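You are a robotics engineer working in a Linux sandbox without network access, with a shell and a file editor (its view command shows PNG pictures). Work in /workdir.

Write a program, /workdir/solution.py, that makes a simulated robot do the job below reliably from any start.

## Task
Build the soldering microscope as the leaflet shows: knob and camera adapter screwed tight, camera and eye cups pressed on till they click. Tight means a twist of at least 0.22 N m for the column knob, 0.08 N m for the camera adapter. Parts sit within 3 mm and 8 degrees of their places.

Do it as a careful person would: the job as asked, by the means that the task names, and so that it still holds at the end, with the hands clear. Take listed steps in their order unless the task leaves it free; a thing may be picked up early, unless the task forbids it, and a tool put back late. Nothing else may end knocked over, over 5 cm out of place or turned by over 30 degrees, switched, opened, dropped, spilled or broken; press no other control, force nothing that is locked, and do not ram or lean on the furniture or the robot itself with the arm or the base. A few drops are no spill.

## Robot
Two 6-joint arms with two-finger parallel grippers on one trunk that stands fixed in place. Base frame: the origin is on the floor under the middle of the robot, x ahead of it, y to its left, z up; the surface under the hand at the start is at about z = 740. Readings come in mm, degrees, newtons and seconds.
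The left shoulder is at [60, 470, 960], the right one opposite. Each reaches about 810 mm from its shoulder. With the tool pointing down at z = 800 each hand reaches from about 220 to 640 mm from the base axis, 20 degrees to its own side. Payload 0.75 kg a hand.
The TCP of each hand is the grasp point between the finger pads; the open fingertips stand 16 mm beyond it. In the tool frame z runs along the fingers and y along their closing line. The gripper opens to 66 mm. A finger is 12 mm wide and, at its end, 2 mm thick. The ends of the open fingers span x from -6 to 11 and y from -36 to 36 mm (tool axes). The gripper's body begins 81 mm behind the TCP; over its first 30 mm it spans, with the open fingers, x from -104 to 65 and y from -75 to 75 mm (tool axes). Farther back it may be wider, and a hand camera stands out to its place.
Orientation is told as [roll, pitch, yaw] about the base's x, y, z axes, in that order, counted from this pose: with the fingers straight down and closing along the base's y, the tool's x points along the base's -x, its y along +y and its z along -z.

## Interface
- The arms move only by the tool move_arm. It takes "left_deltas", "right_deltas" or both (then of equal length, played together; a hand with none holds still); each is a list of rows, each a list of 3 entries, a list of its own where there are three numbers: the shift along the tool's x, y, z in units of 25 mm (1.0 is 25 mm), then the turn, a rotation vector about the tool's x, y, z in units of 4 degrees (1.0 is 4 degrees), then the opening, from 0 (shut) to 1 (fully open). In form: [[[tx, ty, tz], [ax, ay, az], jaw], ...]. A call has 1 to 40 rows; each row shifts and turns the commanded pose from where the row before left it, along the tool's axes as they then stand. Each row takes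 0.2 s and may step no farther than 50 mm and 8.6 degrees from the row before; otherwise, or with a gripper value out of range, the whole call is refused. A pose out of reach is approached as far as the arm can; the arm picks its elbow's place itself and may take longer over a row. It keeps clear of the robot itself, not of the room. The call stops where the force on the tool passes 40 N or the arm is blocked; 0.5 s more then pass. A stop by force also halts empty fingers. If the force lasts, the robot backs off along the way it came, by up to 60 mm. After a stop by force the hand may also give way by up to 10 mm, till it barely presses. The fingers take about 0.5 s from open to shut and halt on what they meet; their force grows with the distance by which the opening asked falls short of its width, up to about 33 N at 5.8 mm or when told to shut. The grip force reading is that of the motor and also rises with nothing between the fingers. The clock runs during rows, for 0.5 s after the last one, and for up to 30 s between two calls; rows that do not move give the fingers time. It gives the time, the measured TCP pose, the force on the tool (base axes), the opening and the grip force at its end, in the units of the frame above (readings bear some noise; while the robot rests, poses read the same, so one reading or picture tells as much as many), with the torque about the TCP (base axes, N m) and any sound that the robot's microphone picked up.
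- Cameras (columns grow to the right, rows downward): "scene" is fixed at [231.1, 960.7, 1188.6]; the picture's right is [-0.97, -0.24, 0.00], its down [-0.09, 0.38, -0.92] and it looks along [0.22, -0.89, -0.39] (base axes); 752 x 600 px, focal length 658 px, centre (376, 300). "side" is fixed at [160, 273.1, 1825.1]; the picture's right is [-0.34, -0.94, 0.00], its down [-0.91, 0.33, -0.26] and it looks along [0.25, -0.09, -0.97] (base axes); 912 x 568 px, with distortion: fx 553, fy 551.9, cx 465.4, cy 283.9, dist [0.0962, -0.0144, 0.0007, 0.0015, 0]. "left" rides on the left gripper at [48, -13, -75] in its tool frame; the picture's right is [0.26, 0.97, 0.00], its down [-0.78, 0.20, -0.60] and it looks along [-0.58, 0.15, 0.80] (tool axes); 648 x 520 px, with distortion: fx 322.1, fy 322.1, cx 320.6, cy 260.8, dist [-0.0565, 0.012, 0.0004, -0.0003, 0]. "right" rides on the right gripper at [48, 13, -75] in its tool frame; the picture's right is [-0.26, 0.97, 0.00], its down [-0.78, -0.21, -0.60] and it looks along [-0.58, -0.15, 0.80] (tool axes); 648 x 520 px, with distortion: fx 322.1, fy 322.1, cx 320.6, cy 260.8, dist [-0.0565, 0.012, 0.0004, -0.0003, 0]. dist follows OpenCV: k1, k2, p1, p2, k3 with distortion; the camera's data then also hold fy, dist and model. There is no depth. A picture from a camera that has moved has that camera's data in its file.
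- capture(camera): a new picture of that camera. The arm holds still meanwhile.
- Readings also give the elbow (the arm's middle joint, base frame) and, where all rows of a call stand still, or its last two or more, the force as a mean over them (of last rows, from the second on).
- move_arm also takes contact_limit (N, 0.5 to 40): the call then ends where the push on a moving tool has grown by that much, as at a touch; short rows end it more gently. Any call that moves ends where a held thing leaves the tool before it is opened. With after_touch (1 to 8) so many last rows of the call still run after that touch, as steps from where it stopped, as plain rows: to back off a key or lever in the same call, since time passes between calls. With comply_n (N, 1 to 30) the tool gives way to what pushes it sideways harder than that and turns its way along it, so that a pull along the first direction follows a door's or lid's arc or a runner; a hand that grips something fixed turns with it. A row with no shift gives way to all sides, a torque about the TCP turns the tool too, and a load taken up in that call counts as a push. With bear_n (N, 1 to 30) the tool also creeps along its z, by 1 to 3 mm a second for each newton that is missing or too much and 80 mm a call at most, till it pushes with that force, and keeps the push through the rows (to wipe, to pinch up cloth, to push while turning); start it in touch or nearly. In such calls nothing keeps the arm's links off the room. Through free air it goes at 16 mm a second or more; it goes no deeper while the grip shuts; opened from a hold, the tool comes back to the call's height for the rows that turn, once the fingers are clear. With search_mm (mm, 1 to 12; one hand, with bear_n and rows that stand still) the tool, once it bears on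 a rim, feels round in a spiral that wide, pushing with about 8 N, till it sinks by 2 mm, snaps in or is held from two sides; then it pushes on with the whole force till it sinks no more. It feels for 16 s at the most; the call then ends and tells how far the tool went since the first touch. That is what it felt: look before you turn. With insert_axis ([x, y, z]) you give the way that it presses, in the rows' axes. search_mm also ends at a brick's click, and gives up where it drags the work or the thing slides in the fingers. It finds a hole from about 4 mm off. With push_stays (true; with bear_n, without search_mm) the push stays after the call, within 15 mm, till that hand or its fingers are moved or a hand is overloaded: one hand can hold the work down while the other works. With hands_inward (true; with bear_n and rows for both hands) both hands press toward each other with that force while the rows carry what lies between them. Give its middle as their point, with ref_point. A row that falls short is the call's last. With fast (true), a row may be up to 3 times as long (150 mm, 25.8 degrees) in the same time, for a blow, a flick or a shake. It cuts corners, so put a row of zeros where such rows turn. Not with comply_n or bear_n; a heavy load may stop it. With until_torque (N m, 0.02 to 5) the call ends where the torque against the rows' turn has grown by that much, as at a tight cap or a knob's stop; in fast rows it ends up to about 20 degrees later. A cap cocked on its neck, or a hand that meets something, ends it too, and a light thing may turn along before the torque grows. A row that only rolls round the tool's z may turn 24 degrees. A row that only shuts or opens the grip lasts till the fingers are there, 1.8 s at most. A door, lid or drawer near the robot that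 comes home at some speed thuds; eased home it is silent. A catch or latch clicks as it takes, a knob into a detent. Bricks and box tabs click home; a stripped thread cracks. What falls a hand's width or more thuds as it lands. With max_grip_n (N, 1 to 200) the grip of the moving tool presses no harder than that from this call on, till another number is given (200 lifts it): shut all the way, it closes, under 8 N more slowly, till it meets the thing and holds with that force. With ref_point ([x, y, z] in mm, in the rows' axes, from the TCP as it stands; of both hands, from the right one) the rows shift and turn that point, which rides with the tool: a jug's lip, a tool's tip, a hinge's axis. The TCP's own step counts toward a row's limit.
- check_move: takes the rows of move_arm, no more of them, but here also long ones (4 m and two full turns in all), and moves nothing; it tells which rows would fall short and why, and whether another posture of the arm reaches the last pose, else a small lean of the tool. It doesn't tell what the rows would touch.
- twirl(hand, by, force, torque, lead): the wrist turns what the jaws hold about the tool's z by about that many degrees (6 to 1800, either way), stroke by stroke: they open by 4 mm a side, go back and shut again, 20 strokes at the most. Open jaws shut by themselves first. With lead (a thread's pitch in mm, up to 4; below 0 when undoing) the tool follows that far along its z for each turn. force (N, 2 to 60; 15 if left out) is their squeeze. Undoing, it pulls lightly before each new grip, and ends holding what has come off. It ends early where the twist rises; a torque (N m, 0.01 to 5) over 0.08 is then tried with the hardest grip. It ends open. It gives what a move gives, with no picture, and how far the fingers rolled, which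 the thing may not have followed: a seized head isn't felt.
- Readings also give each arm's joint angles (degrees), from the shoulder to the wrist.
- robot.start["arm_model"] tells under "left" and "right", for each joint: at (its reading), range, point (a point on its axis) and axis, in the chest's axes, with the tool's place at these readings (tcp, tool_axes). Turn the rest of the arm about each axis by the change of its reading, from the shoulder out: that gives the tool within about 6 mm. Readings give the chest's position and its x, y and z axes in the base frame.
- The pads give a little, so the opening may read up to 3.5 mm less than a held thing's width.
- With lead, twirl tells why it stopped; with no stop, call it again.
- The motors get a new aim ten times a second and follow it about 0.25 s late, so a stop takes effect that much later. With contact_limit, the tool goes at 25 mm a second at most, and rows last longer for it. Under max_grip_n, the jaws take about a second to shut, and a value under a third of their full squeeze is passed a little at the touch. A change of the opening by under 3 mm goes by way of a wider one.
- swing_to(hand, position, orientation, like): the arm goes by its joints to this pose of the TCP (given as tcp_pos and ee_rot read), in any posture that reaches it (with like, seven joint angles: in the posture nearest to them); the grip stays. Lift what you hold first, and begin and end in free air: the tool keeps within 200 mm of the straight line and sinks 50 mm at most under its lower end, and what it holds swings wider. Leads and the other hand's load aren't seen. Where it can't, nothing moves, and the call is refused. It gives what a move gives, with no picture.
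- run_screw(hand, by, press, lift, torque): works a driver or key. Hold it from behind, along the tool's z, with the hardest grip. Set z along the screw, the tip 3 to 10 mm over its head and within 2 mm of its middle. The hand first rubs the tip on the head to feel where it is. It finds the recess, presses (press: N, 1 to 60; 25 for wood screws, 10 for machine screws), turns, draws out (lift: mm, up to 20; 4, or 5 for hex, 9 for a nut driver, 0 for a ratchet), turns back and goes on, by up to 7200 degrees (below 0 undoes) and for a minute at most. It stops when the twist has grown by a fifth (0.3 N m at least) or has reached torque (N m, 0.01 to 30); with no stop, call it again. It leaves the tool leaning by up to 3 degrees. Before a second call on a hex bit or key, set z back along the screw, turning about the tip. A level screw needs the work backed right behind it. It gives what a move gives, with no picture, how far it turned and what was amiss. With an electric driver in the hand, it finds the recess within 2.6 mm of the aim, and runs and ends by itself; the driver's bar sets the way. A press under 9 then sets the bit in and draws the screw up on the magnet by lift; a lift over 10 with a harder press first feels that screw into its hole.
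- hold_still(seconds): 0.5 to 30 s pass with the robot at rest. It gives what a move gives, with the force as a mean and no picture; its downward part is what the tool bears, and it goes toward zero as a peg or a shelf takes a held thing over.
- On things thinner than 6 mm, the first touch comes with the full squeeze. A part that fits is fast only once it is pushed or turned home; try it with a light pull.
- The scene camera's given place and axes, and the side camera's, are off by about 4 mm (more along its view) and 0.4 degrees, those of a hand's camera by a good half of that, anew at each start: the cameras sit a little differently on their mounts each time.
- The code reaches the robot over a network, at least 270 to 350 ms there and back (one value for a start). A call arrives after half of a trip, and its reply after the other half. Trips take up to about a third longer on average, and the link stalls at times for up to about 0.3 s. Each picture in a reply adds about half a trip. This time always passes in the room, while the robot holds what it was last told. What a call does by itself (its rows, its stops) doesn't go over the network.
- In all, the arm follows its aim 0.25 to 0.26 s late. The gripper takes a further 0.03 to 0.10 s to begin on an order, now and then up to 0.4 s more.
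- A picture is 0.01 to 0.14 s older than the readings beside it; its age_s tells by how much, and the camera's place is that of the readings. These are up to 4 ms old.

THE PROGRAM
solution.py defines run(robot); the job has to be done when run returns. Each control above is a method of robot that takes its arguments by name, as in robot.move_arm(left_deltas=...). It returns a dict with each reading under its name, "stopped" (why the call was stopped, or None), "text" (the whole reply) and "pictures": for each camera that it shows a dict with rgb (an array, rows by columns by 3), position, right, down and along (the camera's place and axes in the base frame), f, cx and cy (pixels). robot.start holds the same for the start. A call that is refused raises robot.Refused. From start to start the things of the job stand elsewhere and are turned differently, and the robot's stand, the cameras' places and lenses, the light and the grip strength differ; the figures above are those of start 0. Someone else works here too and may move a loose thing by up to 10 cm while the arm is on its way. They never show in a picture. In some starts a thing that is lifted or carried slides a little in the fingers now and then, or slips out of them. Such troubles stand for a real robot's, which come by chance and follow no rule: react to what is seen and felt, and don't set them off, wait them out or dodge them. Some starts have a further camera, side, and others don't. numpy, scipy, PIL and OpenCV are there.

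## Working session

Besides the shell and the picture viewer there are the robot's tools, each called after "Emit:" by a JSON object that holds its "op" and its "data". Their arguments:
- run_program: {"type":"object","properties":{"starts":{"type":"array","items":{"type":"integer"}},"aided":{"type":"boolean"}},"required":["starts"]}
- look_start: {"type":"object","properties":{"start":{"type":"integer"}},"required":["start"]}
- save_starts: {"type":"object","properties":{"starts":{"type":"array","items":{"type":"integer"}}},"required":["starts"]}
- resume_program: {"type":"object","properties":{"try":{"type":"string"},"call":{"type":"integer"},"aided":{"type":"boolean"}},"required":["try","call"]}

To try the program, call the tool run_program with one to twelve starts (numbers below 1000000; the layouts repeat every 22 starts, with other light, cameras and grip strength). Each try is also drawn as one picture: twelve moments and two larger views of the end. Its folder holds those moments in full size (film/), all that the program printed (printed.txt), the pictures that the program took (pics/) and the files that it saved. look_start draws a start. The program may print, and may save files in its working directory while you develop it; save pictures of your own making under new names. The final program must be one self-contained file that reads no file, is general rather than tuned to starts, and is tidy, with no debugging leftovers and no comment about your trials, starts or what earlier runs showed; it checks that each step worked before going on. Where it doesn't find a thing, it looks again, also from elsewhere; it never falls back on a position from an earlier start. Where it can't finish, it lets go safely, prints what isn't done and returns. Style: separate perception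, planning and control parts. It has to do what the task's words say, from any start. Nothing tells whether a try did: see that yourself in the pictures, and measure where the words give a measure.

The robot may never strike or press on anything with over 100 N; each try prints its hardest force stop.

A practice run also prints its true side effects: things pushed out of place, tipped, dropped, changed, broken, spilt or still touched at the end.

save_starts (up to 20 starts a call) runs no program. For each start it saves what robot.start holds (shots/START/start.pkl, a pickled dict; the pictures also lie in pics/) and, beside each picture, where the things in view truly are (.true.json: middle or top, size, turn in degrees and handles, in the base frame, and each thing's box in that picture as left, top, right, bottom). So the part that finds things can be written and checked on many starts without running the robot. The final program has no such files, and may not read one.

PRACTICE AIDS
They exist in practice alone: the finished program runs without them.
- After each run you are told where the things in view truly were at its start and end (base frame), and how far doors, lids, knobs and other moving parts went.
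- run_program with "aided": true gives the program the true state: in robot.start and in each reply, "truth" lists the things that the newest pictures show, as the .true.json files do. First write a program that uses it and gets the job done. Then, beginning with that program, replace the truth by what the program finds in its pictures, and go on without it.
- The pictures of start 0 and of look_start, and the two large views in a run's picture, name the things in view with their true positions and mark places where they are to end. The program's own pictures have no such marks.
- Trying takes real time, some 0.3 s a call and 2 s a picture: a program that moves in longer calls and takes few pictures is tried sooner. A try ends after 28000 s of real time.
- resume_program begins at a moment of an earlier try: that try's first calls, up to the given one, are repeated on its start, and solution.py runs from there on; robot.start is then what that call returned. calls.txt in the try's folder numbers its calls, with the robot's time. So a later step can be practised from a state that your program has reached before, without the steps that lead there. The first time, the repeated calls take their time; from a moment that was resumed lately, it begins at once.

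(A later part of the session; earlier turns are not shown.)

```bash
cd /workdir && cat src/f_grasps.py
```

```text
# ======================================================================================
# Planning: where the parts belong, how to grip them, and which hand takes them there
# ======================================================================================


class Step:
    """One step of the leaflet: a kind of part and its seat, in the frame of the part that bears it or of the stand.

    The part meets its mate `travel` above the seat; the fingers may let go `drop` above it.
    """

    def __init__(self, kind, seat, travel, on=None, drop=0.0, pitch=0.0, clicks=False):
        self.kind, self.seat, self.travel, self.on = kind, seat, travel, on
        self.drop, self.pitch, self.clicks = drop, pitch, clicks
        self.mouth, self.thing = kind.mouth, None

    def bearer(self, world):
        return world.stand if self.on is None else self.on.thing

    def goal(self, world):
        return (world.stand.pose if self.on is None else self.on.frame(world)) @ self.seat

    def way_out(self, world, thing, spare):
        """The shift that takes a part off this mate, or else just up, with some room to spare."""
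        seat = self.goal(world) @ pose(self.mouth)
        mouth = apply(inverse(seat), apply(thing.pose, self.mouth if thing.pose[2, 2] > 0 else 2 * thing.kind.middle))
        if norm(mouth[:2]) < 6 and -5 < mouth[2] < self.travel + 5:
            return seat[:3, 2] * (self.travel - mouth[2] + spare)
        return 2 * spare * UP

    def frame(self, world):
        """Pose of the seated part; a round one is given the turn of its seat."""
        goal, actual = self.goal(world), self.thing.pose
        if not self.kind.is_round:
            return actual
        return pose(actual[:3, 3], swing(goal[:3, 2], actual[:3, 2]) @ goal[:3, :3])


def leaflet_steps():
    def on_column(z):
        return pose((COLUMN_X, 0, z))

    sides = (-1, 1)
    light = Step(RING_LIGHT, pose((0, 0, 119.4)), 92.8)
    holder = Step(FOCUS_ARM, pose((0, 0, 165.4)), 46.8)
    zoom = Step(ZOOM, pose((0, 0, -14.8)), 32.2, holder)
    head = Step(HEAD, pose((0, 0, 69.8)), 8.2, zoom)
    adapter = Step(ADAPTER, pose((12, 0, 31.6)), 5.2, head, pitch=1.0)
    eyepieces = [Step(EYEPIECE, pose((-16.7, 33 * side, 31.6), rot_y(-30)) @ pose((0, 0, 7.1)), 22, head) for side in sides]
    return [Step(PLATE, pose((0, 0, 22.7)), 4.5, drop=2.5),
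            *(Step(CLIP, pose((42, 34 * side, BASE_TOP)), 8) for side in sides),
            *(Step(LAMP, pose((0, 69 * side, BASE_TOP), rot_z(-90 * side)), 14) for side in sides),
            light, Step(LENS, pose((0, 0, 5.5)), 10, light), Step(SLEEVE, on_column(143.4), 68.8), holder,
            Step(WASHER, on_column(209.4), 2.8, drop=3.0), Step(KNOB, on_column(213.4), 5.3, pitch=1.25),
            zoom, head, adapter, Step(CAMERA, pose((0, 0, 32.1)), 5.8, adapter, clicks=True), *eyepieces,
            *(Step(CUP, pose((0, 0, 43.8)), 5.4, eyepiece, clicks=True) for eyepiece in eyepieces)]


ALL_ROUND = range(0, 360, 15)
PAD = np.array([(x, 0, z) for x in np.arange(-8.5, 13) for z in np.arange(-3.5, 17)
                if -1.6 - 0.35 * (16.5 - z) < x < 8.4 + 0.2 * (17.5 - z)])
FINGERTIP = FINGER_SKIN[FINGER_SKIN[:, 2] > -2]
FINGER_SHANK = FINGER_SKIN[FINGER_SKIN[:, 2] <= -2]


def patch(width, span, tips, frame=None, turns=(0,), cost=0.0, from_below=False, slack=14.0):
    """Grips across a surface that spans a range of heights along the z of a frame: (tool pose, width, opening, contact, cost).

    The fingers lean by any angle and reach down to one of the heights `tips`. They have the surface amid their
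    pads or, at some cost, near their ends.
    """
    frames = [pose() if frame is None else frame]
    frames += [frames[0] @ pose(UP * sum(span), rot_x(180))] * from_below
    grips = []
    for lean, roll, tip in itertools.product(range(0, 91, 10), (0, 180), tips):
        axes = rot_y(-lean) @ TOOL_DOWN @ rot_z(roll)
        lowest = min(axes[2] @ TIP_FRONT, axes[2] @ TIP_BACK)
        heights, before = PAD @ axes[2] - lowest + tip, -99.0
        for start, shallow in ((-4, 0.0), (10, 0.8), (14, 2.0)):
            touching = PAD[(heights > span[0]) & (heights < span[1]) & (PAD[:, 2] > start)]
            if len(touching) > 8 and touching.mean(0) @ axes[0] > before + 2:
                before = touching.mean(0) @ axes[0]
                tool = pose((-before, 0, tip - lowest), axes)
                grips += [(base @ pose(rotation=rot_z(turn)) @ tool, width, min(width + slack, FULL_OPENING), touching.mean(0),
                           cost + shallow + 6 / math.sqrt(len(touching)))
                          for base, turn in itertools.product(frames, turns)]
    return grips


def patches(kind):
    along, across = (0, 180), (90, 270)
    if kind is HEAD:
        grips = [patch(58, (9, 32), (11, 17), pose((0, y, 0)), across) for y in (-18, 0, 18)]
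        grips += [patch(29.6, (6, 29), (10, 15), pose((-16.7, y, 31.6), rot_y(-30)), ALL_ROUND, 2.0) for y in (-33, 33)]
    elif kind is RING_LIGHT:
        grips = [patch(27.4, (1, 11.7), (2.5,), pose((x, 0, 0)), along) for x in (61, 70)]
        grips += [patch(18.1, (1, 15.4), (5, 9), pose(rot_z(turn) @ (0, 33, 0), rot_z(turn)), along, 3.0, slack=10.0)
                  for turn in (0, -20, -40, 180, 200, 220)]
    elif kind is FOCUS_ARM:
        grips = [patch(37.4, (8, 23), (14.5,), pose((63.2, 0, 21.6), rot_y(-47)), along, slack=8.0)]
    elif kind is LAMP:
        grips = [patch(25.6, (0, 15.5), (3,), None, ALL_ROUND, from_below=True),
                 patch(17.6, (16, 40), (18,), None, ALL_ROUND, 0.3, from_below=True)]
    else:
        grips = [patch(*{PLATE: (56, (0, 9), (2.5, 3.5), None, across),
                         CLIP: (15.8, (9.7, 15.5), (8, 10.5), None, ALL_ROUND),
                         LENS: (55.6, (10.3, 19), (8, 12)),
                         SLEEVE: (35.6, (0, 22), (3, 8, 13)),
                         WASHER: (37.4, (-0.5, 4.5), (1,)),
                         KNOB: (39.6, (10, 22), (7, 11, 14)),
                         ZOOM: (57.8, (32.2, 69.6), (36, 45, 54)),
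                         ADAPTER: (31.3, (0, 31.5), (7, 14, 20)),
                         CAMERA: (44, (8.5, 32), (8, 14, 19)),
                         EYEPIECE: (29.7, (22, 43.8), (21, 26, 30)),
                         CUP: (34, (0, 13), (1.5, 3, 7))}[kind], from_below=not kind.reversible)]
    return sum(grips, [])


def room_of(field, tools, opening):
    """How much of the wanted clearance the hand has in each of some poses: little at its tips, more behind."""
    body, room = np.r_[BODY_SKIN, WRIST_SKIN], np.full(len(tools), 1.0)
    stages = ((field.coarse, body[::9]), (field.fine, both_fingers(FINGERTIP, opening)),
              (field.coarse, both_fingers(FINGER_SHANK, opening)), (field.coarse, body))
    for measure, points in stages:
        alive = room > LEAST_ROOM
        room[alive] = np.minimum(room[alive], least(measure, tools[alive], points, np.minimum(5.2 - 0.16 * points[:, 2], 18)))
    return room


LEAST_ROOM, GRIP_TWIST = 0.25, 37.0


class Grips:
    """The ways to hold a kind of part: tool poses in its frame, with their widths and costs.

    The part's weight twists a grip about its closing line by the share of `levers` that is upright.
    """

    def __init__(self, kind):
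        poses, widths, openings, contacts, costs = (np.array(column) for column in zip(*patches(kind)))
        field = Field(kind.skin.min(0) - 24, kind.skin.max(0) + 24, 2.0).plus(kind.solid)
        keep = least(field.coarse, poses, BODY_SKIN) > 8
        for width, opening in np.unique(np.c_[widths, openings], axis=0):
            for back, gap in ((0, width + 5), *((back, opening) for back in (0, 10, 20, 32, 45))):
                chosen = keep & (widths == width)
                keep[chosen] = least(field.fine, poses[chosen], both_fingers(FINGER_SKIN, gap) - back * UP) > (2.5 if gap > width + 12 else 0.5)
        self.poses, self.widths, self.openings, self.contacts = poses[keep], widths[keep], openings[keep], contacts[keep]
        middles = np.einsum("nij,nj->ni", self.poses[:, :3, :3], self.contacts) + self.poses[:, :3, 3]
        self.costs, self.levers = costs[keep], kind.weight / GRIP_TWIST * np.cross(self.poses[:, :3, 1], kind.centre - middles)

    def __len__(self):
        return len(self.poses)


grips_of = functools.cache(Grips)


def likenesses(kind, where):
    """The turns, in a part's own frame, after which it looks the same; a round one's first has its y level."""
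    start = math.degrees(math.atan2(where[2, 1], where[2, 0])) if kind.is_round else 0.0
    turns = [pose(rotation=rot_z(start + turn)) for turn in np.arange(0, 360, kind.period or 15)]
    flips = [pose(), pose(2 * kind.middle * UP, rot_x(180))][:1 + kind.reversible]
    return np.array([turn @ flip for flip in flips for turn in turns])


class Site:
    """A pose of a part, with the cost of each grip of each hand there, and the likeness with which it is least.

    The fingers may let go short of it by `leeway`.
    """

    def __init__(self, kind, where, cost=0.0, leeway=0 * UP):
        self.pose, self.cost, self.leeway, self.likenesses = where, cost, leeway, likenesses(kind, where)
        self.costs, self.choice = None, None


class Move:
    """One carry: a hand takes a part, with the tool at `grip` in its frame, lifts it and brings it to the pose `goal`."""

    def __init__(self, thing, source, site, choice, lift, is_final):
        grips, taken, left = grips_of(thing.kind), source.likenesses[source.choice[choice]], site.likenesses[site.choice[choice]]
        self.thing, self.hand, self.index, self.lift, self.is_final = thing, HANDS[choice[0]], choice[1], lift, is_final
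        self.grip, self.goal = taken @ grips.poses[self.index], site.pose @ left @ inverse(taken)
        self.width, self.opening, self.contact = grips.widths[self.index], grips.openings[self.index], grips.contacts[self.index]


class Bench:
    """The free ground round the stand, on a grid in the mat's frame."""

    CELL = 8.0

    def __init__(self, world, without):
        self.mat = world.mat.pose
        x, y = np.meshgrid(np.arange(BENCH_X[0] + 6, 200, self.CELL), np.arange(-BENCH_Y + 25, BENCH_Y - 25, self.CELL), indexing="ij")
        self.spots = np.stack([x, y, ground_height(x, y)], -1)
        places = apply(self.mat, self.spots + 5 * UP)
        others = [t.solid for t in world.things() if t not in (*without, world.mat)] + world.clutter
        self.room = Solid.union(others).distance(places.reshape(-1, 3), 50.0).reshape(x.shape).astype(np.float32)
        self.room[(self.spots[..., 2] == BASE_TOP) | (cv2.morphologyEx(self.spots[..., 2], cv2.MORPH_GRADIENT, np.ones((3, 3))) > 0)] = 0
        left, right = (np.linalg.norm((places - shoulder(hand))[..., :2], axis=-1) for hand in HANDS)
        self.zones = np.maximum(left, right) / 50, np.abs(left - 470) / 120, np.abs(right - 470) / 120
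        self.middle = places.reshape(-1, 3)[self.zones[0].argmin()] + (70, 0, 0)

    def places(self, kind, axes, counts):
        """Poses of a part, turned by `axes`, on level ground: so many within reach of both hands, of the left and of the right."""
        skin = (kind.skin - kind.middle) @ axes.T
        half = math.ceil(kind.radius / self.CELL)
        footprint = np.zeros((2 * half + 1,) * 2, np.uint8)
        cv2.fillConvexPoly(footprint, cv2.convexHull(np.rint(skin[:, 1::-1] / self.CELL + half).astype(np.int32)), 1)
        room = cv2.erode(self.room, footprint, borderValue=0)
        for zone, count in zip(self.zones, counts):
            costs = np.where(room > 9, zone - room / 22, np.inf)
            for _ in range(count):
                if np.isfinite(costs.min()):
                    spot = self.spots.reshape(-1, 3)[costs.argmin()]
                    costs[np.linalg.norm(self.spots - spot, axis=-1) < 45] = np.inf
                    yield self.mat @ pose(spot - skin[:, 2].min() * UP - axes @ kind.middle, axes)


class Planner:
    """Finds the carries that take a part to its seat, if need be by way of free places on the bench."""

    REGRASP, GOOD_ENOUGH, TOLERABLE = 3.0, 4.0, 11.0
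    LIFTS = (0 * UP, 50 * UP)

    def __init__(self, world, calibrations, thing, ignored=()):
        self.world, self.calibrations, self.thing, self.kind = world, calibrations, thing, thing.kind
        self.grips, self.without = grips_of(thing.kind), [thing, *ignored]
        self.field = world.field(self.without)

    def bench(self):
        return Bench(self.world, self.without)

    @property
    def other_rests(self):
        """Besides upright, the rests that are most like how the part lies, and on a side rather than upside down."""
        rests = [] if self.kind.reversible else self.kind.rests[1:]
        return sorted(rests, key=lambda rest: norm(rest[2] - self.thing.pose[2, :3]) + 3 * abs(rest[2, 2]))[:2]

    def rate(self, site, rises=LIFTS, wanted=True, strokes=False):
        """Rates the grips at a site; the part also has to be in reach when shifted by each of `rises`."""
        grips, frames = self.grips, site.pose @ site.likenesses
        twists = np.abs(frames[:, 2, :3] @ grips.levers.T)
        wanted = wanted & (twists.min(0) < 1)
        tools, twists = frames[:, None] @ grips.poses[wanted], twists[:, wanted]
        openings = np.broadcast_to(grips.openings[wanted], twists.shape)
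        costs = np.full((len(HANDS),) + twists.shape, np.inf)
        for index, hand in enumerate(HANDS):
            wrists = tools[..., :3, 3] - WRIST_TO_TCP * tools[..., :3, 2]
            chosen = (twists < 1) & (wrists[..., 2] > TABLE_Z + 70) & (np.linalg.norm(wrists - shoulder(hand), axis=-1) < 625)
            if chosen.any():
                poses = np.array([tools[chosen] + pose(rise) - pose() for rise in rises] + [tools[chosen] @ pose(-40 * UP)])
                postures = self.calibrations[hand].rough_joints(poses)
                twisted = np.ptp(np.nan_to_num(postures), axis=0).max(-1) > 50
                costs[index, chosen] = awkwardness(postures).max(0) + twists[chosen] ** 2 + np.where(twisted, np.inf, 0)
        for opening in np.unique(grips.openings):
            chosen = np.isfinite(costs).any(0) & (openings == opening)
            room = room_of(self.field, tools[chosen] + pose(site.leeway) - pose(), opening)
            costs[:, chosen] += np.where(room > LEAST_ROOM, 5 * (1 - room) ** 2, np.inf)
        if strokes:
            ahead = np.maximum.accumulate([np.roll(costs, k, 1) for k in range(8)])
            costs = np.min([ahead[k] + 14 / k - 2 for k in range(2, 8)], 0)
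        site.costs, site.choice = np.full((len(HANDS), len(grips)), np.inf), np.zeros((len(HANDS), len(grips)), int)
        site.costs[:, wanted], site.choice[:, wanted] = costs.min(1) + grips.costs[wanted] / 2, costs.argmin(1)
        return site

    def source(self, lift):
        """The site where the part is; grips like those that have failed cost more."""
        source = self.rate(Site(self.kind, self.thing.pose), (0 * UP, lift))
        for failed in self.thing.shunned:
            alike = (self.grips.poses[:, :3, :3] * self.grips.poses[failed.index, :3, :3]).sum((1, 2)) - 3
            source.costs[HANDS.index(failed.hand)] += 2.5 * np.exp(6 * alike)
        return source

    def stops(self, rests, wanted=True, leeway=0.0):
        """Rated sites where the part can be set down."""
        sites = []
        for rest in rests:
            alike = self.kind.is_round and abs(rest[2, 2]) > 0.99
            for yaw in range(0, 1 if alike else int(self.kind.period or 360), 30):
                sites += [self.rate(Site(self.kind, place, self.REGRASP + 2 * (rest[2, 2] < 0.99), leeway * UP), wanted=wanted)
                          for place in self.bench.places(self.kind, rot_z(yaw) @ rest, (7, 3, 3) if alike else (3, 1, 1))]
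        return sites

    def best_carry(self, source, options, lift, target=None):
        """The least cost and its carry, given sites with the cost of each grip from there on; no carry if it is infinite."""
        cost, site, costs = min((((source.costs + costs).min(), site, costs) for site, costs in options),
                                key=lambda option: option[0], default=(np.inf, None, None))
        if np.isinf(cost):
            return cost, None
        return cost, Move(self.thing, source, site, np.unravel_index((source.costs + costs).argmin(), costs.shape), lift, site is target)

    def plan(self, step):
        """The cost of the best way to the seat of a step, and its first carry."""
        seat, lift = step.goal(self.world), step.way_out(self.world, self.thing, 25.0)
        source, target = self.source(lift), Site(self.kind, seat, leeway=step.drop * seat[:3, 2])
        self.rate(target, (0 * UP, (step.travel + 25) * seat[:3, 2]), strokes=step.pitch > 0)
        usable = np.isfinite(np.minimum(source.costs, target.costs)).any(0)
        options, onward, upright = [(target, target.costs)], target.costs, self.kind.rests[:1]
        for rests, wanted, rounds, enough in ((upright, usable, 1, self.GOOD_ENOUGH), (upright + self.other_rests, True, 3, self.TOLERABLE)):
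            if (source.costs + onward).min() > enough and np.isfinite(source.costs.min() + target.costs.min()):
                stops = self.stops(rests, wanted)
                for _ in range(rounds):
                    options += [(site, site.costs + site.cost + (site.costs + onward).min()) for site in stops]
                    onward = np.min([costs for _, costs in options], 0)
        return self.best_carry(source, options, lift, target)

    def make_way(self, step):
        """A carry that takes a loose part out of the way, where that opens a way to the seat; else None."""
        points = np.array([self.thing.middle, self.bench.middle, step.goal(self.world)[:3, 3]])
        others = [t for t in self.world.parts if t.pose is not None and not t.seated and t is not self.thing]
        others.sort(key=lambda t: t.solid.distance(points, 999).min())
        for count in range(1, min(len(others), 8) + 1):
            if Planner(self.world, self.calibrations, self.thing, others[:count]).plan(step)[1] is not None:
                moves = (Planner(self.world, self.calibrations, t).set_aside(points) for t in others[count - 1::-1])
                return next(filter(None, moves), None)
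        return None

    def set_aside(self, points):
        """A carry to a place well away from some points, best on the side of the hand that is nearer the stand."""
        source = self.source(self.LIFTS[1])
        far = np.array([[norm(self.world.stand.middle - shoulder(hand)) / 100] for hand in HANDS])
        stops = self.stops(self.kind.rests[:1] + self.other_rests[:1], np.isfinite(source.costs).any(0))
        options = [(site, site.costs + site.cost + far) for site in stops if np.linalg.norm(points - site.pose[:3, 3], axis=1).min() > 150]
        return self.best_carry(source, options, self.LIFTS[1])[1]

    def put_away(self, hand, place, opening):
        """A pose on the bench at which a hand can leave the part, which it holds at a place in its tool frame."""
        self.grips = copy.copy(self.grips)
        self.grips.poses, self.grips.openings = inverse(place)[None], np.array([opening])
        self.grips.costs, self.grips.levers = np.zeros(1), np.zeros((1, 3))
        sites, hand = self.stops(self.kind.rests[:1] + self.other_rests, leeway=5.0), HANDS.index(hand)
        site = min(sites, key=lambda site: site.cost + site.costs[hand, 0], default=None)
        if site is None or np.isinf(site.costs[hand, 0]):
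            raise Setback(f"there is no room to put the {self.kind.name} down")
        return site.pose @ site.likenesses[site.choice[hand, 0]]
```

```bash
cd /workdir && cat src/i_job.py
```

```text
# ======================================================================================
# The job: building step by step
# ======================================================================================


class Mating:
    """A part on its way to its seat; its places are those of its mouth, in a frame at the mate's entrance."""

    def __init__(self, world, arm, step, move):
        self.world, self.arm, self.step = world, arm, step
        self.mouth = inverse(move.goal) @ step.goal(world) @ pose(step.mouth)

    @property
    def gate(self):
        return self.step.goal(self.world) @ pose(self.step.mouth + self.step.travel * UP)

    @property
    def axis(self):
        return self.gate[:3, 2]

    @property
    def state(self):
        return inverse(self.gate) @ self.step.thing.pose @ self.mouth

    @property
    def offset(self):
        return self.state[:3, 3]

    @property
    def height(self):
        """How far the part is from its seat."""
        return self.offset[2] + self.step.travel

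    @property
    def is_home(self):
        return abs(self.height) < 2 and norm(self.offset[:2]) < 2.2 and norm(vec_of(self.state[:3, :3])) < 6

    def has_entered(self, margin=0.0):
        """Whether the mate guides the part, or else the part is so close over it that it may be let go."""
        aside, depth = norm(self.offset[:2]), -self.offset[2] - margin
        if self.step.drop > self.step.travel:
            return aside < 0.55 + margin and depth > -1.5
        return aside < 2.5 and depth > min(1.8, 0.55 * self.step.travel)

    def place(self, height, aside=(0, 0), turn=None):
        """The part's pose with its mouth at some height over the entrance."""
        return self.gate @ pose((*aside, height), turn) @ inverse(self.mouth)

    def tool(self, height, aside=(0, 0), turn=None):
        return self.place(height, aside, turn) @ inverse(self.arm.hold.place)

    def n(self, *a):
        note(*a, self.offset, f"h {self.height:.1f}", vec_of(self.state[:3, :3]), "F", self.arm.force, self.arm.stopped or "", self.arm.sound)


class Strokes:
    """Turns a part on its thread by arcs about the thread's axis, with a new grip for each."""

    def __init__(self, arm, mating, space, opening):
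        self.arm, self.mating, self.opening = arm, mating, opening
        self.grip = inverse(mating.place(0)) @ mating.tool(0)
        self.turned = 0.0
        self.first, self.last = self.limit(space, 5, 25), self.limit(space, -5, 90)

    def tool(self, turn):
        sunk = min(self.turned / 360 * self.mating.step.pitch + 0.4, self.mating.step.travel)
        return self.mating.place(-sunk, turn=rot_z(turn)) @ self.grip

    @property
    def at(self):
        return yaw_of(inverse(self.mating.gate) @ self.arm.tool @ inverse(self.grip) @ self.mating.mouth)

    def limit(self, space, way, most):
        """How far the hand can go round one way, in reach and with room."""
        turn, before = 0, self.arm.q
        while abs(turn) < most:
            tool = self.tool(turn + way)
            q, low = space.reach(tool), shifted(tool, -self.mating.step.travel * self.mating.axis)
            if q is None or np.abs(q - before).max() > 14 or awkwardness(q) > 2.5 or room_of(space.field, low[None], self.opening)[0] < LEAST_ROOM:
                break
            turn, before = turn + way, q
        return turn

    def arc(self, end, pace):
        start = self.at
        return self.arm.postures_along([self.tool(start + (end - start) * share) for share in eased(abs(end - start) / pace)])

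    def turn(self, press=0.0, most=180.0, pace=6.0, **options):
        """Grips the part and turns it on; tells whether the call was stopped."""
        arm, start = self.arm, self.at
        arm.jaw = 0.0
        arm.push(self.arc(max(self.last, start - most), pace), -press * self.mating.axis, wait=1, **options)
        self.turned += start - self.at
        return bool(arm.stopped)

    def go_back(self):
        arm, goal = self.arm, self.tool(self.first)
        arm.jaw = self.opening / FULL_OPENING
        arm.follow(self.arc(self.first, 7.0), wait=1)
        note("back", twist_between(goal, arm.tool)[:3])
        for _ in range(2):
            if norm(twist_between(goal, arm.tool)[:3]) > 3.5:
                arm.learn(goal, 0.5)
                RunUp(arm, goal, self.mating.axis).to(goal)
                note("  again", twist_between(goal, arm.tool)[:3])


class Builder:
    """Takes the steps of the leaflet one by one; one arm works while the other watches or is parked."""

    ATTEMPTS = 7

    def __init__(self, robot):
        self.shop, self.steps = Workshop(robot), leaflet_steps()
        self.world, self.arms = self.shop.world, self.shop.arms
        self.move, self.astray = None, None

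    def planner(self, thing):
        return Planner(self.world, {hand: arm.calibration for hand, arm in self.arms.items()}, thing)

    def plan(self, step):
        """Chooses the part for a step and its next carry."""
        things = [t for t in self.world.parts if t.kind is step.kind and not t.seated and t.pose is not None]
        options = [(*self.planner(thing).plan(step), thing) for thing in things]
        _, move, thing = min(options, key=lambda option: option[0], default=(0, None, None))
        if move is None:
            raise Setback(f"there is no {step.kind.name} in reach")
        step.thing, self.move = thing, move
        return move

    def lose(self, thing, why):
        self.astray, thing.pose = thing.middle, None
        return Setback(f"the {thing.kind.name} {why}")

    def inspect(self, arm, thing, earlier=()):
        """Looks at a loose part and at those round it, and notes which are no longer there."""
        others = [t for t in self.world.parts if t.pose is not None and not t.seated and t is not thing]
        others = sorted(others, key=lambda t: norm(t.middle - thing.middle))[:0 if earlier else 3]
        for loose in (thing, *others):
            self.world.loosen(loose, 2.0 if loose is thing else 0.7)
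        fit = self.shop.look(arm, [thing, *others], earlier=earlier)
        note("inspect", thing, fit, *[f"{t.kind.name} {fit.tally([t])}" for t in others])
        for loose in (thing, *others):
            if fit.misses(loose, fit.views[:1], 0.45 if loose is thing else 0.25):
                raise self.lose(loose, "is not where it was")
        return fit.views[0]

    def pick(self, thing, move):
        """Takes a part up; returns the arm, or None if the part lies otherwise than was thought."""
        shop, planned = self.shop, thing.pose
        arm = shop.take_arm(move.hand)
        arm.jaw = move.opening / FULL_OPENING

        def tool(back):
            return thing.pose @ move.grip @ pose(-back * UP)

        sight, side = (tool(0) @ arm.calibration.mount)[:3, 2], tool(0)[:3, 1]
        slant = sight * [0.7, 0.7, 1] + side * math.copysign(0.6, side @ (thing.middle - shoulder(arm.hand))) - 0.2 * UP
        shop.face(arm, thing.middle, np.add((150, 200, 280), thing.kind.radius), slant, arm.calibration.joints(tool(30)))
        far = self.inspect(arm, thing)
        if thing.kind.difference(planned, thing.pose) > 6:
            return None
        shop.go(arm, [tool(back) for back in (45, 60, 80)])
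        if norm(arm.tool[:3, 3] - tool(0)[:3, 3]) > 54:
            arm.glide(tool(45), 10.0)
        run_up = RunUp(arm, tool(10), -tool(0)[:3, 2])
        run_up.to(tool(28))
        arm.learn(tool(28), 0.9)
        self.inspect(arm, thing, [far])
        for _ in range(3):
            run_up.to(tool(0))
            miss = twist_between(tool(0), arm.tool)[:3]
            note("in", miss)
            if norm(miss) < 1.6 or arm.stopped:
                break
            arm.learn(tool(0), 0.7)
        if norm(miss) > 3.5:
            raise Setback(f"the fingers do not get round the {thing.kind.name}")
        grip = inverse(arm.tool) @ thing.pose
        arm.set_jaw(0, 5)
        note("shut", move.width, arm.opening)
        if not -4.5 < arm.opening - move.width < 2.5:
            raise Setback(f"the fingers have not closed on the {thing.kind.name}")
        arm.hold = Hold(thing, shifted(grip, [0, -apply(grip, move.grip[:3, 3])[1], 0]), move.contact)
        arm.glide(shifted(arm.tool, move.lift))
        before = arm.hold.place
        note("held", thing, self.look(arm), twist_between(before, arm.hold.place))
        return arm

    def look(self, arm, helper=None, shaken=False):
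        """Looks at a held part, and makes sure that it is still there."""
        fit = self.shop.look(arm, (), helper, shaken=shaken)
        if arm.opening < self.move.width - 6:
            raise Setback(f"the {arm.held.kind.name} has slipped from the fingers")
        return fit

    def let_go(self, arm):
        arm.relax()
        thing, arm.hold = arm.held, None
        arm.set_jaw(self.move.opening, 4)
        arm.glide(arm.tool @ pose(-38 * UP), 10.0)
        return thing

    def set_down(self, arm, goal):
        def tool(rise):
            return shifted(goal, rise * UP) @ inverse(arm.hold.place)

        self.shop.go(arm, [tool(rise) for rise in (30, 50, 80)])
        self.look(arm)
        arm.glide(tool(-1.0), 7.0)
        for _ in range(2):
            if arm.held.pose[2, 3] > goal[2, 3] + 1.5:
                arm.glide(tool(-2.0), 3.0)
        note("down", twist_between(tool(0), arm.tool), arm.force)
        self.inspect(arm, self.let_go(arm))

    def hover(self, arm, mating):
        """Brings a held part's mouth close over its mate; returns the run-up, and the arm that watches if one can."""
        shop, thing = self.shop, arm.held
        shop.go(arm, [mating.tool(height) for height in (30, 45)])
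        mating.n("above", thing, self.look(arm))
        helper = shop.watch(arm, mating.gate[:3, 3] + 8 * mating.axis)
        run_up = RunUp(arm, mating.tool(0), mating.axis)
        for height, gain in ((15, 0.9), (4, 0.7)):
            run_up.to(mating.tool(height))
            arm.learn(mating.tool(height), gain)
            mating.n("hover", thing, self.look(arm, helper))
        checkpoint(self, f"{self.steps.index(mating.step)}hover", (mating, helper, run_up))
        return run_up, helper

    def enter(self, arm, mating, run_up, helper):
        """Dips a part's mouth at its mate till it goes in."""
        step, thing = mating.step, arm.held
        random = np.random.default_rng(0)
        for attempt in range(14):
            aside = random.normal(size=2) * 0.06 * attempt * (step.drop < step.travel)
            run_up.to(mating.tool(-min(5.0, step.travel + 1), aside))
            mating.n("try", aside)
            if mating.has_entered(0.4) or attempt % 3 == 1:
                mating.n("look", thing, self.look(arm, helper, True))
                if mating.has_entered():
                    return
            arm.learn(mating.tool(0, aside), 0.6, mating.axis)
        raise Setback(f"the {thing.kind.name} does not go in")

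    def touch(self, arm, mating, run_up, helper):
        """Centres a part over a mate that holds it from the first touch on, and sets it on lightly."""
        for _ in range(4):
            run_up.to(mating.tool(4))
            mating.n("hop")
            miss = norm(mating.offset[:2])
            arm.learn(mating.tool(4), 0.6)
            if miss < 0.6:
                break
        mating.n("look", arm.held, self.look(arm, helper))
        run_up.to(mating.tool(-1.5))
        mating.n("touch")

    def screw(self, arm, mating, helper):
        raise NotImplementedError

    def snap(self, arm, mating, helper):
        raise NotImplementedError

    def slide_home(self, arm, mating, helper):
        """Lowers a part along its mate in short moves, backing off where it sticks, and presses it lightly home."""
        step, sticks = mating.step, 0
        while mating.height > 4 and sticks < 3:
            depth = max(mating.offset[2] - 20, 1 - step.travel)
            arm.press(mating.tool(depth), step=6.0)
            mating.n("slid")
            if mating.offset[2] > depth + 5 or norm(mating.offset[:2]) > 4:
                sticks += 1
                arm.press(mating.tool(mating.offset[2] + 2))
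                mating.n("stuck", step.thing, self.look(arm, helper, True))
        for _ in range(2 * (sticks < 3)):
            if mating.height > step.drop + 0.3:
                arm.press(mating.tool(-step.travel - 1.5), -3 * mating.axis)
                mating.n("pressed")

    def confirm(self, arm, mating, helper):
        """Looks at a part that was let go, if need be from elsewhere too, and makes sure that it sits in its place."""
        step, thing = mating.step, mating.step.thing
        tilts = [None] + [rot_vec(rot_z(turn) @ (10, 0, 0)) for turn in (0, 90, 180, 270)]
        for turn in (None, 40, -40):
            thing.pose, thing.cov = mating.place(-step.travel), spread(1.5, 2.0)
            if turn is not None:
                sight = rot_z(turn) @ unit((thing.middle - shoulder(arm.hand)) * [1, 1, 0]) - 0.6 * UP
                self.shop.face(arm, thing.middle, np.add((130, 180, 250), thing.kind.radius), sight)
            fit = self.shop.look(arm, [thing], helper, shaken=True)
            mating.n("left", thing, fit)
            if fit.support(thing) > 0.6 and mating.is_home:
                return thing.seat_on(step.bearer(self.world))
        places = [mating.place(height, turn=tilt) for height in np.linspace(-step.travel, 0, 3) for tilt in tilts]
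        if best_place(thing, places, spread(2.5, 4.0), fit.views, self.world) < 0.5:
            raise self.lose(thing, "is not in its place")
        mating.n("found")
        raise Setback(f"the {thing.kind.name} does not sit right")

    def insert(self, arm, step, move):
        mating = Mating(self.world, arm, step, move)
        run_up, helper = self.hover(arm, mating)
        if step.pitch:
            self.touch(arm, mating, run_up, helper)
            self.screw(arm, mating, helper)
            helper = None
        elif step.clicks:
            self.touch(arm, mating, run_up, helper)
            self.snap(arm, mating, helper)
        else:
            self.enter(arm, mating, run_up, helper)
            self.slide_home(arm, mating, helper)
        self.let_go(arm)
        self.confirm(arm, mating, helper)

    def recover(self, step):
        """Gets the hands free after a setback."""
        for arm in self.arms.values():
            if arm.held is not None and arm.opening < self.move.width - 6:
                self.lose(arm.held, "has fallen")
                arm.hold = None
            if arm.held is not None:
                arm.relax()
                arm.glide(shifted(arm.tool, step.way_out(self.world, arm.held, 20.0)))
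                self.shop.park(arm.partner)
                self.look(arm)
                self.set_down(arm, self.planner(arm.held).put_away(arm.hand, arm.hold.place, self.move))
            elif arm.jaw == 0 or self.shop.space(arm).gap(arm.q) < 5:
                self.let_go(arm)

    def find_strays(self, step, attempt):
        def is_missing():
            return any(t.kind is step.kind and t.pose is None for t in self.world.parts)

        if self.astray is not None:
            point, self.astray = self.astray, None
            self.shop.search(point, 45 * attempt)
            note("searched", [t.kind.name for t in self.world.parts if t.pose is None])
        if is_missing():
            self.shop.search(None, 70 * (attempt + 1))
            note("surveyed", [t.kind.name for t in self.world.parts if t.pose is None])

    def carry(self, step):
        """Carries a part for a step to its seat, by way of the bench if need be."""
        for _ in range(6):
            move = self.plan(step)
            note("==", step.kind.name, move.hand, move.is_final, angle_between((move.goal @ move.grip)[:3, 2], -UP))
            arm = self.pick(step.thing, move)
            if arm is not None:
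                checkpoint(self, f"{self.steps.index(step)}held")
                if move.is_final:
                    return self.insert(arm, step, move)
                self.set_down(arm, move.goal)
        raise Setback(f"the {step.kind.name} does not get to its place")

    def do(self, step):
        for attempt in range(self.ATTEMPTS):
            try:
                if attempt:
                    self.recover(step)
                self.find_strays(step, attempt)
                return self.carry(step)
            except Setback as setback:
                note("SETBACK", setback)
                print(f"Trying again: {setback}.")
                if self.move is not None and step.thing is not None and step.thing.pose is not None:
                    step.thing.shunned.append(self.move)
        raise Setback(f"the {step.kind.name} could not be fitted")
```

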